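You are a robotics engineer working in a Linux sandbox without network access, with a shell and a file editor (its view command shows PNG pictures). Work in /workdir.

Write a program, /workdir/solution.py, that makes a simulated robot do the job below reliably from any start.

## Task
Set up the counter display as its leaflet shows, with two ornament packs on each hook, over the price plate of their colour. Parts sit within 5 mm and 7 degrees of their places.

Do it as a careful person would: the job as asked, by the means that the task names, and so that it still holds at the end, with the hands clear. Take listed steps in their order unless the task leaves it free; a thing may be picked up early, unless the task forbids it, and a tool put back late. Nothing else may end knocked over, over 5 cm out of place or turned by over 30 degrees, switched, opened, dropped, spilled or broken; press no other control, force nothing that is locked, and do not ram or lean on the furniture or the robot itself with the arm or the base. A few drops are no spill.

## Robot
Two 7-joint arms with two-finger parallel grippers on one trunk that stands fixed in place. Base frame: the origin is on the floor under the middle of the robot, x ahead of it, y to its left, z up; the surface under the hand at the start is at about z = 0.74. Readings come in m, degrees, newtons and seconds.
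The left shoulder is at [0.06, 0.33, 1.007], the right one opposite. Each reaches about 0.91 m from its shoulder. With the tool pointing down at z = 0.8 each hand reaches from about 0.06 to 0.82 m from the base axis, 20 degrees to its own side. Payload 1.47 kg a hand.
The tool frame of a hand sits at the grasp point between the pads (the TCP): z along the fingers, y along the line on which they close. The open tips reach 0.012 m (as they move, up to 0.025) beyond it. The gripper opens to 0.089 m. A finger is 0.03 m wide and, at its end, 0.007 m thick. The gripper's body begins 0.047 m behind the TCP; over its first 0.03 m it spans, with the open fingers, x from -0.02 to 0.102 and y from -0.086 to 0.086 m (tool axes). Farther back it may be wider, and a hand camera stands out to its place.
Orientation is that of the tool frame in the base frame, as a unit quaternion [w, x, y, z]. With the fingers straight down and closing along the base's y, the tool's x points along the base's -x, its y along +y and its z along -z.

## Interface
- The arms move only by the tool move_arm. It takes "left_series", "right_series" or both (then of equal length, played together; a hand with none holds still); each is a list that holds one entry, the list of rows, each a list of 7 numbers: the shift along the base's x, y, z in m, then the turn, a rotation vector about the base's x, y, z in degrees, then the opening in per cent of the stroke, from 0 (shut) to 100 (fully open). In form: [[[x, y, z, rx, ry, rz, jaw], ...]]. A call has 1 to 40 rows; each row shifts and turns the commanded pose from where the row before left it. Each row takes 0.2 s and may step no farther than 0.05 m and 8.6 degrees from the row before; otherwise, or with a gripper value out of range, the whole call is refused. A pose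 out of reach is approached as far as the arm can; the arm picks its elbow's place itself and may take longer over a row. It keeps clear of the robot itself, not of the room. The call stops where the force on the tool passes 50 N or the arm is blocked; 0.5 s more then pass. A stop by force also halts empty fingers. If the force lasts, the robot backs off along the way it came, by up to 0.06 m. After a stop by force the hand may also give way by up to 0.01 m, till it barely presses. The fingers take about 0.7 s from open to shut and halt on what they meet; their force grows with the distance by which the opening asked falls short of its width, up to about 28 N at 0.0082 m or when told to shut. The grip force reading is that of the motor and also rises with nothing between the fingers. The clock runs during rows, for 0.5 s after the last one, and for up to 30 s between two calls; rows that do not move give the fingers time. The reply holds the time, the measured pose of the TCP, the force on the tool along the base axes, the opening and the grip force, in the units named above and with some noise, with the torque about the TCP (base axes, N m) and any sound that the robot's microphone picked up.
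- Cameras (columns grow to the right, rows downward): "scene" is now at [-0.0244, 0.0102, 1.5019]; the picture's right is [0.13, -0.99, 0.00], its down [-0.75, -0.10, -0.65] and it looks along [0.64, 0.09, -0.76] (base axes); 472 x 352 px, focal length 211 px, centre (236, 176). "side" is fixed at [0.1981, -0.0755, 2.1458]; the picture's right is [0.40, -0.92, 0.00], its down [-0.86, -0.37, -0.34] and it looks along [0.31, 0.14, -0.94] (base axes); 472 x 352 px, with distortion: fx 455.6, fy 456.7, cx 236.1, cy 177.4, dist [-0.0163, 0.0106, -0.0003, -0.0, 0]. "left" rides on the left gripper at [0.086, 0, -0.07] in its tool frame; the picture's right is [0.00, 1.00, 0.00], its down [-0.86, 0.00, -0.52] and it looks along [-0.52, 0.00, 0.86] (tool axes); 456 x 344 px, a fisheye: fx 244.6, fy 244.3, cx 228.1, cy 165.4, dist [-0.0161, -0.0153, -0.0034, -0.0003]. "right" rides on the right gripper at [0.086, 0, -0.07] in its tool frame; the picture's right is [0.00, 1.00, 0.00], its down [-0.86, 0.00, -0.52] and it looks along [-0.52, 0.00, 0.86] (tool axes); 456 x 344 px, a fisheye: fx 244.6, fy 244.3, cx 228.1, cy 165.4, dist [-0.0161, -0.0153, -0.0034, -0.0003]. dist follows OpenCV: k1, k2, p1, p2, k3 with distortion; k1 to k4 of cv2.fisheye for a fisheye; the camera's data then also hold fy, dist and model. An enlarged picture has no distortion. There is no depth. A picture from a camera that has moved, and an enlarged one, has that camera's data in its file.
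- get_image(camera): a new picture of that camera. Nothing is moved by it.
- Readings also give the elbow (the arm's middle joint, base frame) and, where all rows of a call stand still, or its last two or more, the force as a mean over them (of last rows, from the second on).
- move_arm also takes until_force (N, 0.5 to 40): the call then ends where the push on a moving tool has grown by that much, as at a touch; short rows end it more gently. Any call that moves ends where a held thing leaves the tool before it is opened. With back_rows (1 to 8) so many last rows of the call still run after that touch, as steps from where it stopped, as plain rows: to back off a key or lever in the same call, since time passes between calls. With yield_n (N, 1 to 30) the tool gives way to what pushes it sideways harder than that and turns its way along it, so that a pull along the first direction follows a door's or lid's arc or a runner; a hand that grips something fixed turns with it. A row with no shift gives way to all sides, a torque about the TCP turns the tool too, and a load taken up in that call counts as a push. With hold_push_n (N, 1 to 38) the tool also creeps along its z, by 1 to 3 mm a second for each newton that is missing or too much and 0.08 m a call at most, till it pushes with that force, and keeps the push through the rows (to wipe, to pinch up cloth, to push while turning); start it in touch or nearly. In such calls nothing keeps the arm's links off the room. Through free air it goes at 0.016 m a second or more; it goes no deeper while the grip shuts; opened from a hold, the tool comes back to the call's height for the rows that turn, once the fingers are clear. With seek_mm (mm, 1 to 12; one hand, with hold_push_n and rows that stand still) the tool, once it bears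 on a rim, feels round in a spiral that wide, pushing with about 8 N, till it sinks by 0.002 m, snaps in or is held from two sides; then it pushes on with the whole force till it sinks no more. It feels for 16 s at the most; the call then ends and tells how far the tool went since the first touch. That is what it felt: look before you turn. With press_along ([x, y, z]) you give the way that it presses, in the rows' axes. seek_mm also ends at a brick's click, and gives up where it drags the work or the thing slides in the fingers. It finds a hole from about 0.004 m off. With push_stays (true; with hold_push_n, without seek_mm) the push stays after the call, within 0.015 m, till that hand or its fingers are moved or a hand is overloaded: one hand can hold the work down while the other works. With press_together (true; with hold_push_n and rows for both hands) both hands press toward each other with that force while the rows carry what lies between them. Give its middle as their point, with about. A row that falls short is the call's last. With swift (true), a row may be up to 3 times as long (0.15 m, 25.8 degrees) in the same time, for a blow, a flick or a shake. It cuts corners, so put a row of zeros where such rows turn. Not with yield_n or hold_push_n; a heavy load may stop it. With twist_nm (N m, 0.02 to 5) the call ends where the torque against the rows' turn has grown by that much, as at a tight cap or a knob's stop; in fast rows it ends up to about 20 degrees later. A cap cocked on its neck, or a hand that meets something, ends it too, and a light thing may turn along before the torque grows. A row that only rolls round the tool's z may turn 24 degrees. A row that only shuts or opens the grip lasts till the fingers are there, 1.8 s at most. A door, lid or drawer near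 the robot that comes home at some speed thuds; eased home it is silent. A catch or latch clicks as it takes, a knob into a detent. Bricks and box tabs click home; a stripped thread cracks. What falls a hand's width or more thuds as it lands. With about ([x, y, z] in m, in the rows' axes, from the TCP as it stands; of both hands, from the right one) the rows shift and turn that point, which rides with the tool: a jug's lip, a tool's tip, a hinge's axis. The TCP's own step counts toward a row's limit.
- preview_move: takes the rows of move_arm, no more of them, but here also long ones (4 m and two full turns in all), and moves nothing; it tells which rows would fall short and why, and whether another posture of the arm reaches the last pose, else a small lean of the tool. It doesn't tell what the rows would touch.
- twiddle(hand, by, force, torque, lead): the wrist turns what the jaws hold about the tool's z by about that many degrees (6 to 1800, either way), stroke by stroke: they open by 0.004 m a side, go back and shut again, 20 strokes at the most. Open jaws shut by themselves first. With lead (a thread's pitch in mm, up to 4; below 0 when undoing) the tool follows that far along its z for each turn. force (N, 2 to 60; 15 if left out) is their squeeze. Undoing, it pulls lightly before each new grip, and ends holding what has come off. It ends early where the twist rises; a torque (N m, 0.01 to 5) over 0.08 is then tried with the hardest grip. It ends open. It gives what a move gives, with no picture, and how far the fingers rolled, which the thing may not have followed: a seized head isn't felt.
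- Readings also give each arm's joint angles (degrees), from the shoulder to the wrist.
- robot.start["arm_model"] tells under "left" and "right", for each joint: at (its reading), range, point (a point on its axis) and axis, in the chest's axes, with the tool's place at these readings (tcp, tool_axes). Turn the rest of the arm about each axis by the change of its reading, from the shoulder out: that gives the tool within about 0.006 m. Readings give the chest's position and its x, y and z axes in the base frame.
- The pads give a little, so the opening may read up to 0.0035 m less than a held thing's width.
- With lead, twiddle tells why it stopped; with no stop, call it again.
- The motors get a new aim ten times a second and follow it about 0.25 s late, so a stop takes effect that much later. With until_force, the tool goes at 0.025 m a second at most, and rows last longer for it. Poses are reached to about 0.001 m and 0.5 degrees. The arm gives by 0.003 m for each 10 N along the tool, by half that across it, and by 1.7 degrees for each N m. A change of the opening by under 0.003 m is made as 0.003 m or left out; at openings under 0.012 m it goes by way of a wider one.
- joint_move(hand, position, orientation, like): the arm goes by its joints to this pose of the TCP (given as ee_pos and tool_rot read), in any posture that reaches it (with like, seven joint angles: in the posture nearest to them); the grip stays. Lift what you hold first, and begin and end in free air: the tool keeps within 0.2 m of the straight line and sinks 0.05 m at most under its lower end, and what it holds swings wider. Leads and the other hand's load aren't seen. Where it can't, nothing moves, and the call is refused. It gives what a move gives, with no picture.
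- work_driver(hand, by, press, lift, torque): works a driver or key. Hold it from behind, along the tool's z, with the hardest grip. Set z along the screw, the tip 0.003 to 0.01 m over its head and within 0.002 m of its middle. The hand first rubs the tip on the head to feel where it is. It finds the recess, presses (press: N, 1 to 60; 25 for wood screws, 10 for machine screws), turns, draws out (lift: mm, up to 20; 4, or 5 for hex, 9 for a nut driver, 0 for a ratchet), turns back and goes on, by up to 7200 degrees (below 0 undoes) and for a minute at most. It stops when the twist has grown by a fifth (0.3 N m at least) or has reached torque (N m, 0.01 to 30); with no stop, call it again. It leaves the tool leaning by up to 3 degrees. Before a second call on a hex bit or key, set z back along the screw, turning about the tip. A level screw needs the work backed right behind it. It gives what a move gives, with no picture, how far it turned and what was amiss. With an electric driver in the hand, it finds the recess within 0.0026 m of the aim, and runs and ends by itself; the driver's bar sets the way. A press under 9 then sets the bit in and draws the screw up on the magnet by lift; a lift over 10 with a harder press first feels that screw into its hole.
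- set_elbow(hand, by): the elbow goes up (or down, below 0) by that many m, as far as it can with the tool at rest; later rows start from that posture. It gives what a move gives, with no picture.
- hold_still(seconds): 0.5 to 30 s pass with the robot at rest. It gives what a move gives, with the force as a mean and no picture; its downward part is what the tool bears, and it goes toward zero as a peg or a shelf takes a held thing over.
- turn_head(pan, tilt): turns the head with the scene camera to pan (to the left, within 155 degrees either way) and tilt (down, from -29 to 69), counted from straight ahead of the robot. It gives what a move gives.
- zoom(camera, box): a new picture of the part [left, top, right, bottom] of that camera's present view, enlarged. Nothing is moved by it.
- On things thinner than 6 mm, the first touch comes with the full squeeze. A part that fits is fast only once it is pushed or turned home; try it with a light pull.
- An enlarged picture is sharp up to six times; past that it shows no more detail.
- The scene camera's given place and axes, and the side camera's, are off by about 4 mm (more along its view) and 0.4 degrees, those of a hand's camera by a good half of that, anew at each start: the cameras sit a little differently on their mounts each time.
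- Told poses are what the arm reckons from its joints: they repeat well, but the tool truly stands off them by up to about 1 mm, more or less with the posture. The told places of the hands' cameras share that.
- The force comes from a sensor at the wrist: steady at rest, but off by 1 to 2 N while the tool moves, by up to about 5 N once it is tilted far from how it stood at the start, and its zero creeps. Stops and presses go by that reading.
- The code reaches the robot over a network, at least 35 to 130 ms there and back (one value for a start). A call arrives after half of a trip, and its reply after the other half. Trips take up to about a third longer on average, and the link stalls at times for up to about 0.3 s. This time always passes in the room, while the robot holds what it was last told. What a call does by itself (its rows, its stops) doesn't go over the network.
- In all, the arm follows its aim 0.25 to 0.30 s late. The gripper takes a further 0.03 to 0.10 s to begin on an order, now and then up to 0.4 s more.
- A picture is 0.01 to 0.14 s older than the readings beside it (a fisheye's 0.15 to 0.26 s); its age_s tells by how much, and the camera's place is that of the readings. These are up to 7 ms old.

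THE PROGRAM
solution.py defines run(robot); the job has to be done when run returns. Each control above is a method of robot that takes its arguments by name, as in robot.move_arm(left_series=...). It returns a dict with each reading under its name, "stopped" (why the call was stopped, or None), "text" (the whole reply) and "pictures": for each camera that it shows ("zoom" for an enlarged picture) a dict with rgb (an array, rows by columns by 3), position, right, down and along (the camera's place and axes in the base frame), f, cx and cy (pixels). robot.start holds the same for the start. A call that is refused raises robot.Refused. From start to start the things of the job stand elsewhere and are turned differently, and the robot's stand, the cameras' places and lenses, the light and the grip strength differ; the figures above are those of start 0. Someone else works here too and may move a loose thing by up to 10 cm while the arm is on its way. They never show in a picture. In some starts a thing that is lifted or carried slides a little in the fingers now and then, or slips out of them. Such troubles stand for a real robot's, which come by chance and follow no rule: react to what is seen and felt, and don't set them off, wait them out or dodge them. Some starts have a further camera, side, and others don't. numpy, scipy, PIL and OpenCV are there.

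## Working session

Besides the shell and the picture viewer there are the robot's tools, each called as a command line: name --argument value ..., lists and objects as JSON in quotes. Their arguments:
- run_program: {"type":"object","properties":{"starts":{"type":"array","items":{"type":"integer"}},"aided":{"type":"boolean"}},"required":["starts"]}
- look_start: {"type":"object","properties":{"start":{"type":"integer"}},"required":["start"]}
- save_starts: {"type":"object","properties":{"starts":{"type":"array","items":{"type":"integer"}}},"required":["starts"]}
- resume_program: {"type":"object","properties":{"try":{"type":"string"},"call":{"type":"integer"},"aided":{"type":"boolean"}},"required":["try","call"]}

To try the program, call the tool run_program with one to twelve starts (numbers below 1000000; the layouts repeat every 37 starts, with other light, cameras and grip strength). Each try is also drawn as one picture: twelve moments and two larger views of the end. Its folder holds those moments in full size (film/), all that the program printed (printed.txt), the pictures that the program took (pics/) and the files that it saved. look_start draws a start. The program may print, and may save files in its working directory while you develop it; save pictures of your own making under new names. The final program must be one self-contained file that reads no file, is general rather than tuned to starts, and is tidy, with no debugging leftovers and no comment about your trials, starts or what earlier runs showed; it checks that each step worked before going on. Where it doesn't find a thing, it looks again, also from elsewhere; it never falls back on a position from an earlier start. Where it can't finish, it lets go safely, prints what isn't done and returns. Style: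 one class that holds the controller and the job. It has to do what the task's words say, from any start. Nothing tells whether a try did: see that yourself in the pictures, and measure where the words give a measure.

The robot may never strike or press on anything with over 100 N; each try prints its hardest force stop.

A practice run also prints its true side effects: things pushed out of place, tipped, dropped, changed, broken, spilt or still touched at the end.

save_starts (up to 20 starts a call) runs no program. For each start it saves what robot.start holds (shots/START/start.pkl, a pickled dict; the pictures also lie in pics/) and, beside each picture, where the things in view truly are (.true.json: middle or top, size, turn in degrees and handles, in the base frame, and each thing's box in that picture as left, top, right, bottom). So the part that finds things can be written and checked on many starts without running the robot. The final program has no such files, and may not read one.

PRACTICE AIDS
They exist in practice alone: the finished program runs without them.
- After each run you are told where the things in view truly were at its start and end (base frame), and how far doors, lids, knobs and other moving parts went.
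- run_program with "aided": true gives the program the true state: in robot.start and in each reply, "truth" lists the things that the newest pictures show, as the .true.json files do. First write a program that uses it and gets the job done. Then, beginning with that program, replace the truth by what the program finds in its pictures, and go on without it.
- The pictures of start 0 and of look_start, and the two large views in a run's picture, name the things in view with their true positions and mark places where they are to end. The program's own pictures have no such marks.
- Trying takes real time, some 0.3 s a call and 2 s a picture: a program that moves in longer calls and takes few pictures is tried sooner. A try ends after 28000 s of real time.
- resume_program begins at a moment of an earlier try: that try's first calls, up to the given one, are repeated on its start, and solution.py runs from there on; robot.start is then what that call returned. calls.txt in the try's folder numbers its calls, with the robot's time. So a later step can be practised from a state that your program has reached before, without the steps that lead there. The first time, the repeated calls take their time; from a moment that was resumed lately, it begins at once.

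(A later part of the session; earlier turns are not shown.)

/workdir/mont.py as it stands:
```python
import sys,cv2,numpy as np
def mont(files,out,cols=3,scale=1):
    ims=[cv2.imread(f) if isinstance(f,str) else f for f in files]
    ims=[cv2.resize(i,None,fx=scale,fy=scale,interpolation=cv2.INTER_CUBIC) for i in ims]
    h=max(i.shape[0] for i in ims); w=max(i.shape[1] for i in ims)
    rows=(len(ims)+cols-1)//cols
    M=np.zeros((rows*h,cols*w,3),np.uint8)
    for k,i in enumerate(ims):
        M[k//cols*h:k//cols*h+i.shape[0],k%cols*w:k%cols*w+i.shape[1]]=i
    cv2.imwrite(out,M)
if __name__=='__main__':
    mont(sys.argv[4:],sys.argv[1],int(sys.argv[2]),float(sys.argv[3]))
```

run_program --starts '[2,5,10,11,12,14,19,21,23,31]' --aided true

```text
start 2: the program ran to its end; ended at 8 s after 13 calls; force stops 0; side effects: none; picture: runs/009_start2/film.png
truly, at the start (base frame, m): display base middle [0.51, -0.063, 0.763], turned -92.0 degrees; slotted upright middle [0.648, 0.198, 0.82], turned -93.0 degrees; slotted upright middle [0.645, 0.128, 0.82], turned 87.0 degrees; notched crossbar middle [0.389, -0.146, 0.755], turned -92.0 degrees; bar hook middle [0.636, -0.04, 0.755], turned -160.0 degrees; snowflake ornament pack middle [0.488, -0.314, 0.778], turned 155.0 degrees; snowflake ornament pack middle [0.644, -0.299, 0.778], turned -152.0 degrees; price plate middle [0.562, 0.168, 0.76], turned -93.0 degrees; bar hook middle [0.399, 0.077, 0.755], turned -6.0 degrees; penguin ornament pack middle [0.363, -0.369, 0.778], turned -141.0 degrees; penguin ornament pack middle [0.476, -0.417, 0.778], turned -25.0 degrees; price plate middle [0.602, 0.166, 0.76], turned -93.0 degrees; bar hook middle [0.466, 0.298, 0.755],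 turned -130.0 degrees; star ornament pack middle [0.569, -0.294, 0.778], turned -105.0 degrees; star ornament pack middle [0.338, -0.29, 0.778], turned 61.0 degrees; price plate middle [0.522, 0.17, 0.76], turned -93.0 degrees
truly, at the end (base frame, m): display base middle [0.51, -0.063, 0.763], turned -92.0 degrees; slotted upright middle [0.648, 0.198, 0.82], turned -93.0 degrees; slotted upright middle [0.645, 0.128, 0.82], turned 87.0 degrees; notched crossbar middle [0.389, -0.146, 0.755], turned -92.0 degrees; bar hook middle [0.636, -0.04, 0.755], turned -160.0 degrees; snowflake ornament pack middle [0.488, -0.314, 0.778], turned 155.0 degrees; snowflake ornament pack middle [0.644, -0.299, 0.778], turned -152.0 degrees; price plate middle [0.562, 0.168, 0.76], turned -93.0 degrees; bar hook middle [0.399, 0.077, 0.755], turned -6.0 degrees; penguin ornament pack middle [0.363, -0.369, 0.778], turned -141.0 degrees; penguin ornament pack middle [0.476, -0.417, 0.778], turned -25.0 degrees; price plate middle [0.602, 0.166, 0.76], turned -93.0 degrees; bar hook middle [0.466, 0.298, 0.755], turned -130.0 degrees; star ornament pack middle [0.569, -0.294, 0.778], turned -105.0 degrees; star ornament pack middle [0.338, -0.29, 0.778], turned 61.0 degrees; price plate middle [0.522, 0.17, 0.76], turned -93.0 degrees
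[-53.3, -19.7, 2.2, 117.7, 1.2, 82.3, -111.1] None
[-53.4, -20.1, 2.3, 118.0, 1.1, 82.0, -111.1] None
4.728654762266406 1071.9860346057942 [87.86276406 96.96518206] [387.31368006 292.19173926]
[(1071.2, 700.0, 439.9), (1071.2, 228.4, 439.9), (1071.2, -243.1, 439.9), (1072.2, 700.4, 88.0), (1072.2, 228.4, 88.0), (1072.2, -243.6, 88.0), (1072.2, 700.4, -263.8), (1072.2, 228.4, -263.8), (1072.2, -243.6, -263.8)]

start 5: the program ran to its end; ended at 7 s after 13 calls; force stops 0; side effects: none; picture: runs/009_start5/film.png
truly, at the start (base frame, m): display base middle [0.685, -0.009, 0.763], turned -112.0 degrees; slotted upright middle [0.787, 0.28, 0.82], turned -113.0 degrees; slotted upright middle [0.76, 0.215, 0.82], turned 67.0 degrees; notched crossbar middle [0.505, 0.063, 0.755], turned -93.0 degrees; bar hook middle [0.525, 0.258, 0.755], turned 151.0 degrees; snowflake ornament pack middle [0.764, -0.232, 0.778], turned -72.0 degrees; snowflake ornament pack middle [0.518, -0.188, 0.778], turned 151.0 degrees; price plate middle [0.696, 0.281, 0.76], turned -113.0 degrees; bar hook middle [0.829, 0.404, 0.755], turned 110.0 degrees; penguin ornament pack middle [0.652, -0.264, 0.778], turned 99.0 degrees; penguin ornament pack middle [0.5, -0.132, 0.778], turned -164.0 degrees; price plate middle [0.732, 0.265, 0.76], turned -113.0 degrees; bar hook middle [0.688, 0.453, 0.755], turned 110.0 degrees; star ornament pack middle [0.881, -0.28, 0.778], turned 35.0 degrees; star ornament pack middle [0.582, -0.241, 0.778], turned -33.0 degrees; price plate middle [0.659, 0.296, 0.76], turned -113.0 degrees
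truly, at the end (base frame, m): display base middle [0.685, -0.009, 0.763], turned -112.0 degrees; slotted upright middle [0.787, 0.28, 0.82], turned -113.0 degrees; slotted upright middle [0.76, 0.215, 0.82], turned 67.0 degrees; notched crossbar middle [0.505, 0.063, 0.755], turned -93.0 degrees; bar hook middle [0.525, 0.258, 0.755], turned 151.0 degrees; snowflake ornament pack middle [0.764, -0.232, 0.778], turned -72.0 degrees; snowflake ornament pack middle [0.518, -0.188, 0.778], turned 151.0 degrees; price plate middle [0.696, 0.281, 0.76], turned -113.0 degrees; bar hook middle [0.829, 0.404, 0.755], turned 110.0 degrees; penguin ornament pack middle [0.652, -0.264, 0.778], turned 99.0 degrees; penguin ornament pack middle [0.5, -0.132, 0.778], turned -164.0 degrees; price plate middle [0.732, 0.265, 0.76], turned -113.0 degrees; bar hook middle [0.688, 0.453, 0.755], turned 110.0 degrees; star ornament pack middle [0.881, -0.28, 0.778], turned 35.0 degrees; star ornament pack middle [0.582, -0.241, 0.778], turned -33.0 degrees; price plate middle [0.659, 0.296, 0.76], turned -113.0 degrees
[-53.6, -20.1, 2.4, 118.0, 1.3, 82.0, -111.3] None
[-53.6, -20.1, 2.6, 118.0, 1.1, 82.0, -111.1] None
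4.840670536837302 1071.7244568557787 [91.77963613 99.16000424] [384.30109349 290.37837108]
[(1071.9, 698.1, 437.2), (1071.9, 226.1, 437.2), (1071.9, -245.9, 437.2), (1071.9, 698.1, 85.2), (1071.9, 226.1, 85.2), (1071.9, -245.9, 85.2), (1071.9, 698.1, -266.7), (1071.9, 226.1, -266.7), (1071.9, -245.9, -266.7)]

start 10: the program ran to its end; ended at 8 s after 13 calls; force stops 0; side effects: none; picture: runs/009_start10/film.png
truly, at the start (base frame, m): display base middle [0.437, -0.092, 0.763], turned -90.0 degrees; slotted upright middle [0.531, 0.166, 0.82], turned -98.0 degrees; slotted upright middle [0.522, 0.097, 0.82], turned 82.0 degrees; notched crossbar middle [0.23, -0.031, 0.751], turned 91.0 degrees; bar hook middle [0.41, 0.283, 0.755], turned -176.0 degrees; snowflake ornament pack middle [0.464, -0.289, 0.778], turned -107.0 degrees; snowflake ornament pack middle [0.49, -0.428, 0.778], turned -46.0 degrees; price plate middle [0.443, 0.143, 0.76], turned -98.0 degrees; bar hook middle [0.271, 0.235, 0.755], turned 54.0 degrees; penguin ornament pack middle [0.714, -0.35, 0.778], turned -83.0 degrees; penguin ornament pack middle [0.373, -0.307, 0.778], turned -35.0 degrees; price plate middle [0.482, 0.137, 0.76], turned -98.0 degrees; bar hook middle [0.547, 0.241, 0.755], turned -98.0 degrees; star ornament pack middle [0.551, -0.101, 0.778], turned -162.0 degrees; star ornament pack middle [0.32, -0.36, 0.778], turned -176.0 degrees; price plate middle [0.403, 0.148, 0.76], turned -98.0 degrees
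truly, at the end (base frame, m): display base middle [0.437, -0.092, 0.763], turned -90.0 degrees; slotted upright middle [0.531, 0.166, 0.82], turned -98.0 degrees; slotted upright middle [0.522, 0.097, 0.82], turned 82.0 degrees; notched crossbar middle [0.23, -0.031, 0.751], turned 91.0 degrees; bar hook middle [0.41, 0.283, 0.755], turned -176.0 degrees; snowflake ornament pack middle [0.464, -0.289, 0.778], turned -107.0 degrees; snowflake ornament pack middle [0.49, -0.428, 0.778], turned -46.0 degrees; price plate middle [0.443, 0.143, 0.76], turned -98.0 degrees; bar hook middle [0.271, 0.235, 0.755], turned 54.0 degrees; penguin ornament pack middle [0.714, -0.35, 0.778], turned -83.0 degrees; penguin ornament pack middle [0.373, -0.307, 0.778], turned -35.0 degrees; price plate middle [0.482, 0.137, 0.76], turned -98.0 degrees; bar hook middle [0.547, 0.241, 0.755], turned -98.0 degrees; star ornament pack middle [0.551, -0.101, 0.778], turned -162.0 degrees; star ornament pack middle [0.32, -0.36, 0.778], turned -176.0 degrees; price plate middle [0.403, 0.148, 0.76], turned -98.0 degrees
[-53.6, -19.9, 2.4, 117.9, 1.2, 82.1, -111.1] None
[-53.6, -20.2, 2.4, 118.1, 1.2, 81.9, -111.1] None
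4.397771702128825 1071.7369638087946 [76.91052624 91.27882796] [398.89176945 301.4342966 ]
[(1072.1, 699.9, 438.6), (1071.1, 227.6, 438.4), (1072.1, -244.6, 438.6), (1071.0, 699.4, 86.6), (1071.0, 227.7, 86.6), (1071.0, -244.1, 86.6), (1072.1, 699.9, -265.6), (1071.1, 227.6, -265.2), (1072.1, -244.6, -265.6)]

start 11: the program ran to its end; ended at 9 s after 13 calls; force stops 0; side effects: none; picture: runs/009_start11/film.png
truly, at the start (base frame, m): display base middle [0.701, 0.003, 0.763], turned -76.0 degrees; slotted upright middle [0.794, 0.271, 0.82], turned -92.0 degrees; slotted upright middle [0.792, 0.201, 0.82], turned 88.0 degrees; notched crossbar middle [0.547, -0.055, 0.755], turned -86.0 degrees; bar hook middle [0.593, 0.223, 0.755], turned -111.0 degrees; snowflake ornament pack middle [0.749, -0.246, 0.778], turned 129.0 degrees; snowflake ornament pack middle [0.588, -0.226, 0.778], turned -47.0 degrees; price plate middle [0.708, 0.239, 0.76], turned -92.0 degrees; bar hook middle [0.509, 0.12, 0.755], turned 86.0 degrees; penguin ornament pack middle [0.519, -0.243, 0.778], turned 162.0 degrees; penguin ornament pack middle [0.813, -0.247, 0.778], turned 170.0 degrees; price plate middle [0.748, 0.238, 0.76], turned -92.0 degrees; bar hook middle [0.593, 0.323, 0.755], turned -10.0 degrees; star ornament pack middle [0.65, -0.351, 0.778], turned 96.0 degrees; star ornament pack middle [0.667, -0.254, 0.778], turned -123.0 degrees; price plate middle [0.668, 0.241, 0.76], turned -92.0 degrees
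truly, at the end (base frame, m): display base middle [0.701, 0.003, 0.763], turned -76.0 degrees; slotted upright middle [0.794, 0.271, 0.82], turned -92.0 degrees; slotted upright middle [0.792, 0.201, 0.82], turned 88.0 degrees; notched crossbar middle [0.547, -0.055, 0.755], turned -86.0 degrees; bar hook middle [0.593, 0.223, 0.755], turned -111.0 degrees; snowflake ornament pack middle [0.749, -0.246, 0.778], turned 129.0 degrees; snowflake ornament pack middle [0.588, -0.226, 0.778], turned -47.0 degrees; price plate middle [0.708, 0.239, 0.76], turned -92.0 degrees; bar hook middle [0.509, 0.12, 0.755], turned 86.0 degrees; penguin ornament pack middle [0.519, -0.243, 0.778], turned 162.0 degrees; penguin ornament pack middle [0.813, -0.247, 0.778], turned 170.0 degrees; price plate middle [0.748, 0.238, 0.76], turned -92.0 degrees; bar hook middle [0.593, 0.323, 0.755], turned -10.0 degrees; star ornament pack middle [0.65, -0.351, 0.778], turned 96.0 degrees; star ornament pack middle [0.667, -0.254, 0.778], turned -123.0 degrees; price plate middle [0.668, 0.241, 0.76], turned -92.0 degrees
[-54.0, -19.9, 2.7, 117.9, 1.3, 82.0, -111.1] None
[-53.7, -19.9, 2.5, 117.9, 1.3, 82.0, -111.4] None
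5.080256138938818 1071.9340453160905 [ 98.35695083 102.53078767] [377.08305465 284.53307766]
[(1071.8, 699.0, 438.9), (1071.8, 227.1, 438.9), (1071.8, -244.8, 438.9), (1071.8, 699.0, 86.9), (1071.8, 227.1, 86.9), (1071.8, -244.8, 86.9), (1071.8, 699.0, -265.1), (1071.8, 227.1, -265.1), (1071.8, -244.8, -265.1)]

start 12: the program ran to its end; ended at 9 s after 13 calls; force stops 0; side effects: none; picture: runs/009_start12/film.png
truly, at the start (base frame, m): display base middle [0.672, -0.023, 0.763], turned -79.0 degrees; slotted upright middle [0.694, 0.32, 0.82], turned -89.0 degrees; slotted upright middle [0.696, 0.25, 0.82], turned 91.0 degrees; notched crossbar middle [0.434, -0.05, 0.751], turned -93.0 degrees; bar hook middle [0.645, 0.415, 0.755], turned -107.0 degrees; snowflake ornament pack middle [0.547, -0.025, 0.778], turned -92.0 degrees; snowflake ornament pack middle [0.548, -0.234, 0.778], turned 83.0 degrees; price plate middle [0.61, 0.283, 0.76], turned -89.0 degrees; bar hook middle [0.486, 0.229, 0.755], turned -65.0 degrees; penguin ornament pack middle [0.676, -0.236, 0.778], turned 65.0 degrees; penguin ornament pack middle [0.593, -0.337, 0.778], turned -165.0 degrees; price plate middle [0.65, 0.284, 0.76], turned -89.0 degrees; bar hook middle [0.491, 0.337, 0.755], turned 87.0 degrees; star ornament pack middle [0.769, -0.274, 0.778], turned -42.0 degrees; star ornament pack middle [0.494, -0.217, 0.778], turned -48.0 degrees; price plate middle [0.57, 0.282, 0.76], turned -89.0 degrees
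truly, at the end (base frame, m): display base middle [0.672, -0.023, 0.763], turned -79.0 degrees; slotted upright middle [0.694, 0.32, 0.82], turned -89.0 degrees; slotted upright middle [0.696, 0.25, 0.82], turned 91.0 degrees; notched crossbar middle [0.434, -0.05, 0.751], turned -93.0 degrees; bar hook middle [0.645, 0.415, 0.755], turned -107.0 degrees; snowflake ornament pack middle [0.547, -0.025, 0.778], turned -92.0 degrees; snowflake ornament pack middle [0.548, -0.234, 0.778], turned 83.0 degrees; price plate middle [0.61, 0.283, 0.76], turned -89.0 degrees; bar hook middle [0.486, 0.229, 0.755], turned -65.0 degrees; penguin ornament pack middle [0.676, -0.236, 0.778], turned 65.0 degrees; penguin ornament pack middle [0.593, -0.337, 0.778], turned -165.0 degrees; price plate middle [0.65, 0.284, 0.76], turned -89.0 degrees; bar hook middle [0.491, 0.337, 0.755], turned 87.0 degrees; star ornament pack middle [0.769, -0.274, 0.778], turned -42.0 degrees; star ornament pack middle [0.494, -0.217, 0.778], turned -48.0 degrees; price plate middle [0.57, 0.282, 0.76], turned -89.0 degrees
[-53.1, -20.3, 2.1, 118.4, 1.0, 81.7, -111.1] None
[-53.2, -19.9, 2.0, 117.9, 1.3, 82.2, -111.3] None
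4.65213027855326 1071.3856031508158 [85.47866268 96.78495015] [389.85534932 295.32612659]
[(1072.2, 700.6, 434.8), (1071.1, 228.3, 434.6), (1071.1, -243.7, 434.6), (1071.0, 700.1, 82.8), (1071.0, 228.3, 82.8), (1071.0, -243.6, 82.8), (1071.0, 700.1, -269.2), (1071.0, 228.3, -269.2), (1071.0, -243.6, -269.2)]

start 14: the program ran to its end; ended at 8 s after 13 calls; force stops 0; side effects: none; picture: runs/009_start14/film.png
truly, at the start (base frame, m): display base middle [0.646, 0.097, 0.763], turned -87.0 degrees; slotted upright middle [0.785, 0.408, 0.82], turned -89.0 degrees; slotted upright middle [0.787, 0.338, 0.82], turned 91.0 degrees; notched crossbar middle [0.677, 0.286, 0.751], turned 178.0 degrees; bar hook middle [0.529, 0.418, 0.755], turned -97.0 degrees; snowflake ornament pack middle [0.644, -0.172, 0.778], turned 120.0 degrees; snowflake ornament pack middle [0.551, -0.138, 0.778], turned -175.0 degrees; price plate middle [0.701, 0.371, 0.76], turned -89.0 degrees; bar hook middle [0.495, 0.259, 0.755], turned 164.0 degrees; penguin ornament pack middle [0.739, -0.1, 0.778], turned 124.0 degrees; penguin ornament pack middle [0.792, -0.141, 0.778], turned 84.0 degrees; price plate middle [0.741, 0.372, 0.76], turned -89.0 degrees; bar hook middle [0.53, 0.49, 0.755], turned -148.0 degrees; star ornament pack middle [0.742, -0.239, 0.778], turned -70.0 degrees; star ornament pack middle [0.653, -0.103, 0.778], turned -113.0 degrees; price plate middle [0.661, 0.37, 0.76], turned -89.0 degrees
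truly, at the end (base frame, m): display base middle [0.646, 0.097, 0.763], turned -87.0 degrees; slotted upright middle [0.785, 0.408, 0.82], turned -89.0 degrees; slotted upright middle [0.787, 0.338, 0.82], turned 91.0 degrees; notched crossbar middle [0.677, 0.286, 0.751], turned 178.0 degrees; bar hook middle [0.529, 0.418, 0.755], turned -97.0 degrees; snowflake ornament pack middle [0.644, -0.172, 0.778], turned 120.0 degrees; snowflake ornament pack middle [0.551, -0.138, 0.778], turned -175.0 degrees; price plate middle [0.701, 0.371, 0.76], turned -89.0 degrees; bar hook middle [0.495, 0.259, 0.755], turned 164.0 degrees; penguin ornament pack middle [0.739, -0.1, 0.778], turned 124.0 degrees; penguin ornament pack middle [0.792, -0.141, 0.778], turned 84.0 degrees; price plate middle [0.741, 0.372, 0.76], turned -89.0 degrees; bar hook middle [0.53, 0.49, 0.755], turned -148.0 degrees; star ornament pack middle [0.742, -0.239, 0.778], turned -70.0 degrees; star ornament pack middle [0.653, -0.103, 0.778], turned -113.0 degrees; price plate middle [0.661, 0.37, 0.76], turned -89.0 degrees
[-53.4, -20.1, 2.2, 118.2, 1.3, 81.8, -111.3] None
[-54.0, -20.0, 2.8, 117.9, 1.2, 82.1, -111.1] None
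4.643178361443994 1071.6455658212737 [85.45827659 96.2334391 ] [390.42179291 295.41393808]
[(1071.9, 699.0, 436.1), (1071.3, 226.9, 435.9), (1071.9, -245.1, 436.1), (1071.9, 699.0, 84.1), (1071.3, 226.9, 84.1), (1071.9, -245.1, 84.1), (1071.9, 699.0, -267.9), (1071.3, 226.9, -267.7), (1071.9, -245.1, -267.9)]

start 19: the program ran to its end; ended at 8 s after 13 calls; force stops 0; side effects: none; picture: runs/009_start19/film.png
truly, at the start (base frame, m): display base middle [0.651, -0.012, 0.763], turned 87.0 degrees; slotted upright middle [0.718, 0.265, 0.82], turned -110.0 degrees; slotted upright middle [0.694, 0.199, 0.82], turned 70.0 degrees; notched crossbar middle [0.528, -0.057, 0.755], turned -87.0 degrees; bar hook middle [0.749, 0.407, 0.755], turned 94.0 degrees; snowflake ornament pack middle [0.447, -0.127, 0.778], turned -10.0 degrees; snowflake ornament pack middle [0.574, -0.296, 0.778], turned 14.0 degrees; price plate middle [0.626, 0.261, 0.76], turned -110.0 degrees; bar hook middle [0.487, 0.374, 0.755], turned 91.0 degrees; penguin ornament pack middle [0.741, -0.218, 0.778], turned 69.0 degrees; penguin ornament pack middle [0.583, -0.22, 0.778], turned -127.0 degrees; price plate middle [0.663, 0.247, 0.76], turned -110.0 degrees; bar hook middle [0.432, 0.027, 0.755], turned -173.0 degrees; star ornament pack middle [0.688, -0.253, 0.778], turned -80.0 degrees; star ornament pack middle [0.824, -0.338, 0.778], turned -95.0 degrees; price plate middle [0.588, 0.274, 0.76], turned -110.0 degrees
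truly, at the end (base frame, m): display base middle [0.651, -0.012, 0.763], turned 87.0 degrees; slotted upright middle [0.718, 0.265, 0.82], turned -110.0 degrees; slotted upright middle [0.694, 0.199, 0.82], turned 70.0 degrees; notched crossbar middle [0.528, -0.057, 0.755], turned -87.0 degrees; bar hook middle [0.749, 0.407, 0.755], turned 94.0 degrees; snowflake ornament pack middle [0.447, -0.127, 0.778], turned -10.0 degrees; snowflake ornament pack middle [0.574, -0.296, 0.778], turned 14.0 degrees; price plate middle [0.626, 0.261, 0.76], turned -110.0 degrees; bar hook middle [0.487, 0.374, 0.755], turned 91.0 degrees; penguin ornament pack middle [0.741, -0.218, 0.778], turned 69.0 degrees; penguin ornament pack middle [0.583, -0.22, 0.778], turned -127.0 degrees; price plate middle [0.663, 0.247, 0.76], turned -110.0 degrees; bar hook middle [0.432, 0.027, 0.755], turned -173.0 degrees; star ornament pack middle [0.688, -0.253, 0.778], turned -80.0 degrees; star ornament pack middle [0.824, -0.338, 0.778], turned -95.0 degrees; price plate middle [0.588, 0.274, 0.76], turned -110.0 degrees
[-53.4, -19.8, 2.4, 117.7, 1.1, 82.3, -111.2] None
[-53.5, -20.0, 2.2, 118.0, 1.3, 82.0, -111.1] None
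5.275475790209813 1071.976680570634 [103.20563984 105.26919831] [371.61744881 280.26347038]
[(1071.4, 700.4, 439.4), (1072.2, 228.6, 439.6), (1071.4, -243.1, 439.4), (1071.4, 700.4, 87.7), (1072.2, 228.6, 87.6), (1071.4, -243.1, 87.7), (1070.6, 700.0, -264.0), (1070.6, 228.6, -264.0), (1070.6, -242.7, -264.0)]

start 21: the program ran to its end; ended at 8 s after 13 calls; force stops 0; side effects: none; picture: runs/009_start21/film.png
truly, at the start (base frame, m): display base middle [0.635, 0.026, 0.763], turned 93.0 degrees; slotted upright middle [0.731, 0.29, 0.82], turned -90.0 degrees; slotted upright middle [0.732, 0.22, 0.82], turned 90.0 degrees; notched crossbar middle [0.666, -0.206, 0.751], turned -179.0 degrees; bar hook middle [0.623, 0.391, 0.755], turned -165.0 degrees; snowflake ornament pack middle [0.444, -0.163, 0.778], turned 0.0 degrees; snowflake ornament pack middle [0.809, -0.269, 0.778], turned 4.0 degrees; price plate middle [0.647, 0.255, 0.76], turned -90.0 degrees; bar hook middle [0.524, 0.297, 0.755], turned 131.0 degrees; penguin ornament pack middle [0.434, -0.293, 0.778], turned 42.0 degrees; penguin ornament pack middle [0.522, -0.248, 0.778], turned 162.0 degrees; price plate middle [0.687, 0.255, 0.76], turned -90.0 degrees; bar hook middle [0.675, 0.376, 0.755], turned -178.0 degrees; star ornament pack middle [0.654, -0.268, 0.778], turned 100.0 degrees; star ornament pack middle [0.7, -0.161, 0.778], turned 174.0 degrees; price plate middle [0.607, 0.255, 0.76], turned -90.0 degrees
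truly, at the end (base frame, m): display base middle [0.635, 0.026, 0.763], turned 93.0 degrees; slotted upright middle [0.731, 0.29, 0.82], turned -90.0 degrees; slotted upright middle [0.732, 0.22, 0.82], turned 90.0 degrees; notched crossbar middle [0.666, -0.206, 0.751], turned -179.0 degrees; bar hook middle [0.623, 0.391, 0.755], turned -165.0 degrees; snowflake ornament pack middle [0.444, -0.163, 0.778], turned 0.0 degrees; snowflake ornament pack middle [0.809, -0.269, 0.778], turned 4.0 degrees; price plate middle [0.647, 0.255, 0.76], turned -90.0 degrees; bar hook middle [0.524, 0.297, 0.755], turned 131.0 degrees; penguin ornament pack middle [0.434, -0.293, 0.778], turned 42.0 degrees; penguin ornament pack middle [0.522, -0.248, 0.778], turned 162.0 degrees; price plate middle [0.687, 0.255, 0.76], turned -90.0 degrees; bar hook middle [0.675, 0.376, 0.755], turned -178.0 degrees; star ornament pack middle [0.654, -0.268, 0.778], turned 100.0 degrees; star ornament pack middle [0.7, -0.161, 0.778], turned 174.0 degrees; price plate middle [0.607, 0.255, 0.76], turned -90.0 degrees
[-53.3, -19.7, 2.0, 117.7, 1.2, 82.3, -111.0] None
[-53.6, -20.3, 2.4, 118.2, 1.3, 81.8, -111.4] None
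5.654972788672592 1071.6173434534562 [111.94407724 110.31389932] [362.34316012 273.38521869]
[(1071.3, 701.5, 438.3), (1071.3, 229.5, 438.3), (1072.6, -242.8, 438.6), (1070.8, 701.3, 86.4), (1070.8, 229.5, 86.4), (1070.8, -242.0, 86.4), (1071.3, 701.5, -265.5), (1071.3, 229.5, -265.5), (1072.6, -242.8, -266.0)]

start 23: the program ran to its end; ended at 12 s after 13 calls; force stops 0; side effects: none; picture: runs/009_start23/film.png
truly, at the start (base frame, m): display base middle [0.658, 0.065, 0.763], turned -101.0 degrees; slotted upright middle [0.732, 0.356, 0.82], turned -89.0 degrees; slotted upright middle [0.733, 0.286, 0.82], turned 91.0 degrees; notched crossbar middle [0.534, -0.08, 0.751], turned -89.0 degrees; bar hook middle [0.536, 0.376, 0.755], turned -18.0 degrees; snowflake ornament pack middle [0.652, -0.144, 0.778], turned -95.0 degrees; snowflake ornament pack middle [0.653, -0.261, 0.778], turned -167.0 degrees; price plate middle [0.648, 0.32, 0.76], turned -89.0 degrees; bar hook middle [0.642, 0.434, 0.755], turned -142.0 degrees; penguin ornament pack middle [0.59, -0.218, 0.778], turned 120.0 degrees; penguin ornament pack middle [0.481, -0.221, 0.778], turned -158.0 degrees; price plate middle [0.688, 0.32, 0.76], turned -89.0 degrees; bar hook middle [0.495, 0.226, 0.755], turned 76.0 degrees; star ornament pack middle [0.465, -0.283, 0.778], turned -37.0 degrees; star ornament pack middle [0.471, -0.124, 0.778], turned 83.0 degrees; price plate middle [0.608, 0.319, 0.76], turned -89.0 degrees
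truly, at the end (base frame, m): display base middle [0.658, 0.065, 0.763], turned -101.0 degrees; slotted upright middle [0.732, 0.356, 0.82], turned -89.0 degrees; slotted upright middle [0.733, 0.286, 0.82], turned 91.0 degrees; notched crossbar middle [0.534, -0.08, 0.751], turned -89.0 degrees; bar hook middle [0.536, 0.376, 0.755], turned -18.0 degrees; snowflake ornament pack middle [0.652, -0.144, 0.778], turned -95.0 degrees; snowflake ornament pack middle [0.653, -0.261, 0.778], turned -167.0 degrees; price plate middle [0.648, 0.32, 0.76], turned -89.0 degrees; bar hook middle [0.642, 0.434, 0.755], turned -142.0 degrees; penguin ornament pack middle [0.59, -0.218, 0.778], turned 120.0 degrees; penguin ornament pack middle [0.481, -0.221, 0.778], turned -158.0 degrees; price plate middle [0.688, 0.32, 0.76], turned -89.0 degrees; bar hook middle [0.495, 0.226, 0.755], turned 76.0 degrees; star ornament pack middle [0.465, -0.283, 0.778], turned -37.0 degrees; star ornament pack middle [0.471, -0.124, 0.778], turned 83.0 degrees; price plate middle [0.608, 0.319, 0.76], turned -89.0 degrees
[-53.3, -20.1, 2.2, 118.1, 1.0, 81.9, -111.1] None
[-53.8, -20.1, 2.5, 118.1, 1.4, 81.9, -111.5] None
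4.6558724793798625 1071.7818447532443 [86.1467457  95.79457846] [390.27878675 294.71468657]
[(1070.6, 697.3, 438.0), (1070.6, 225.8, 438.0), (1070.6, -245.7, 438.0), (1071.7, 697.8, 86.2), (1071.7, 225.8, 86.2), (1071.7, -246.2, 86.2), (1071.7, 697.8, -265.7), (1071.7, 225.8, -265.7), (1071.7, -246.2, -265.7)]

start 31: the program ran to its end; ended at 8 s after 13 calls; force stops 0; side effects: none; picture: runs/009_start31/film.png
truly, at the start (base frame, m): display base middle [0.635, 0.01, 0.763], turned -90.0 degrees; slotted upright middle [0.696, 0.3, 0.82], turned -77.0 degrees; slotted upright middle [0.712, 0.231, 0.82], turned 103.0 degrees; notched crossbar middle [0.578, -0.268, 0.751], turned -21.0 degrees; bar hook middle [0.509, 0.197, 0.755], turned -156.0 degrees; snowflake ornament pack middle [0.536, 0.055, 0.778], turned 106.0 degrees; snowflake ornament pack middle [0.825, -0.339, 0.778], turned -125.0 degrees; price plate middle [0.621, 0.246, 0.76], turned -77.0 degrees; bar hook middle [0.422, 0.31, 0.755], turned 164.0 degrees; penguin ornament pack middle [0.48, -0.359, 0.778], turned -24.0 degrees; penguin ornament pack middle [0.751, -0.104, 0.778], turned 20.0 degrees; price plate middle [0.66, 0.255, 0.76], turned -77.0 degrees; bar hook middle [0.506, 0.385, 0.755], turned -55.0 degrees; star ornament pack middle [0.752, -0.289, 0.778], turned -160.0 degrees; star ornament pack middle [0.579, -0.377, 0.778], turned 87.0 degrees; price plate middle [0.582, 0.237, 0.76], turned -77.0 degrees
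truly, at the end (base frame, m): display base middle [0.635, 0.01, 0.763], turned -90.0 degrees; slotted upright middle [0.696, 0.3, 0.82], turned -77.0 degrees; slotted upright middle [0.712, 0.231, 0.82], turned 103.0 degrees; notched crossbar middle [0.578, -0.268, 0.751], turned -21.0 degrees; bar hook middle [0.509, 0.197, 0.755], turned -156.0 degrees; snowflake ornament pack middle [0.536, 0.055, 0.778], turned 106.0 degrees; snowflake ornament pack middle [0.825, -0.339, 0.778], turned -125.0 degrees; price plate middle [0.621, 0.246, 0.76], turned -77.0 degrees; bar hook middle [0.422, 0.31, 0.755], turned 164.0 degrees; penguin ornament pack middle [0.48, -0.359, 0.778], turned -24.0 degrees; penguin ornament pack middle [0.751, -0.104, 0.778], turned 20.0 degrees; price plate middle [0.66, 0.255, 0.76], turned -77.0 degrees; bar hook middle [0.506, 0.385, 0.755], turned -55.0 degrees; star ornament pack middle [0.752, -0.289, 0.778], turned -160.0 degrees; star ornament pack middle [0.579, -0.377, 0.778], turned 87.0 degrees; price plate middle [0.582, 0.237, 0.76], turned -77.0 degrees
[-53.6, -20.0, 2.5, 118.0, 1.1, 82.0, -111.2] None
[-53.9, -19.9, 2.7, 117.8, 1.3, 82.2, -111.3] None
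4.469691322066011 1071.385009899223 [79.3581259  93.54274056] [396.15852619 300.21857942]
[(1071.5, 700.0, 434.6), (1071.5, 228.0, 434.6), (1071.5, -244.0, 434.6), (1070.9, 699.7, 82.6), (1070.9, 228.0, 82.6), (1070.9, -243.8, 82.6), (1071.5, 700.0, -269.4), (1071.5, 228.0, -269.4), (1071.5, -244.0, -269.4)]
```

```bash
cd /workdir; mkdir -p surv; cat > dev/mos.py <<'E'
import pickle,glob,re,numpy as np,cv2
def stitch(p,tiles):
    H,W=p['rgb'].shape[:2]; t0=tiles[0]; f=t0['f']; size=(3*W,3*H)
    def warp(s):
        k=f/s['f']; return np.array([[k,0,t0['cx']-.5-k*(s['cx']-.5)],[0,k,t0['cy']-.5-k*(s['cy']-.5)]])
    plain=cv2.warpAffine(p['rgb'].astype('f'),warp(p),size,borderMode=cv2.BORDER_REPLICATE)
    out=np.zeros_like(plain)
    for n,t in enumerate(tiles):
        s=np.s_[n//3*H:(n//3+1)*H,n%3*W:(n%3+1)*W]
        a=cv2.warpAffine(t['rgb'].astype('f'),warp(t),size,flags=cv2.INTER_CUBIC,borderMode=cv2.BORDER_REPLICATE)[s]
        out[s]=a*cv2.GaussianBlur(plain[s],(0,0),30)/(cv2.GaussianBlur(a,(0,0),30)+.1)
    return dict(t0,rgb=np.clip(out,0,255).astype('u1'))
if __name__=='__main__':
  for f in glob.glob('/workdir/runs/*/survey.pkl'):
    s=int(re.search(r'start(\d+)',f)[1]); m=stitch(*pickle.load(open(f,'rb')))
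    pickle.dump(m,open(f'/workdir/surv/{s}.pkl','wb')); cv2.imwrite(f'/workdir/surv/{s}.png',m['rgb'][:,:,::-1])
E
python3 dev/mos.py; python3 mont.py v/a.png 2 0.7 surv/{10,14,21,31}.png;  python3 mont.py v/b.png 2 0.7 surv/{1,19,23,12}.png
```

```text
(no output)
```

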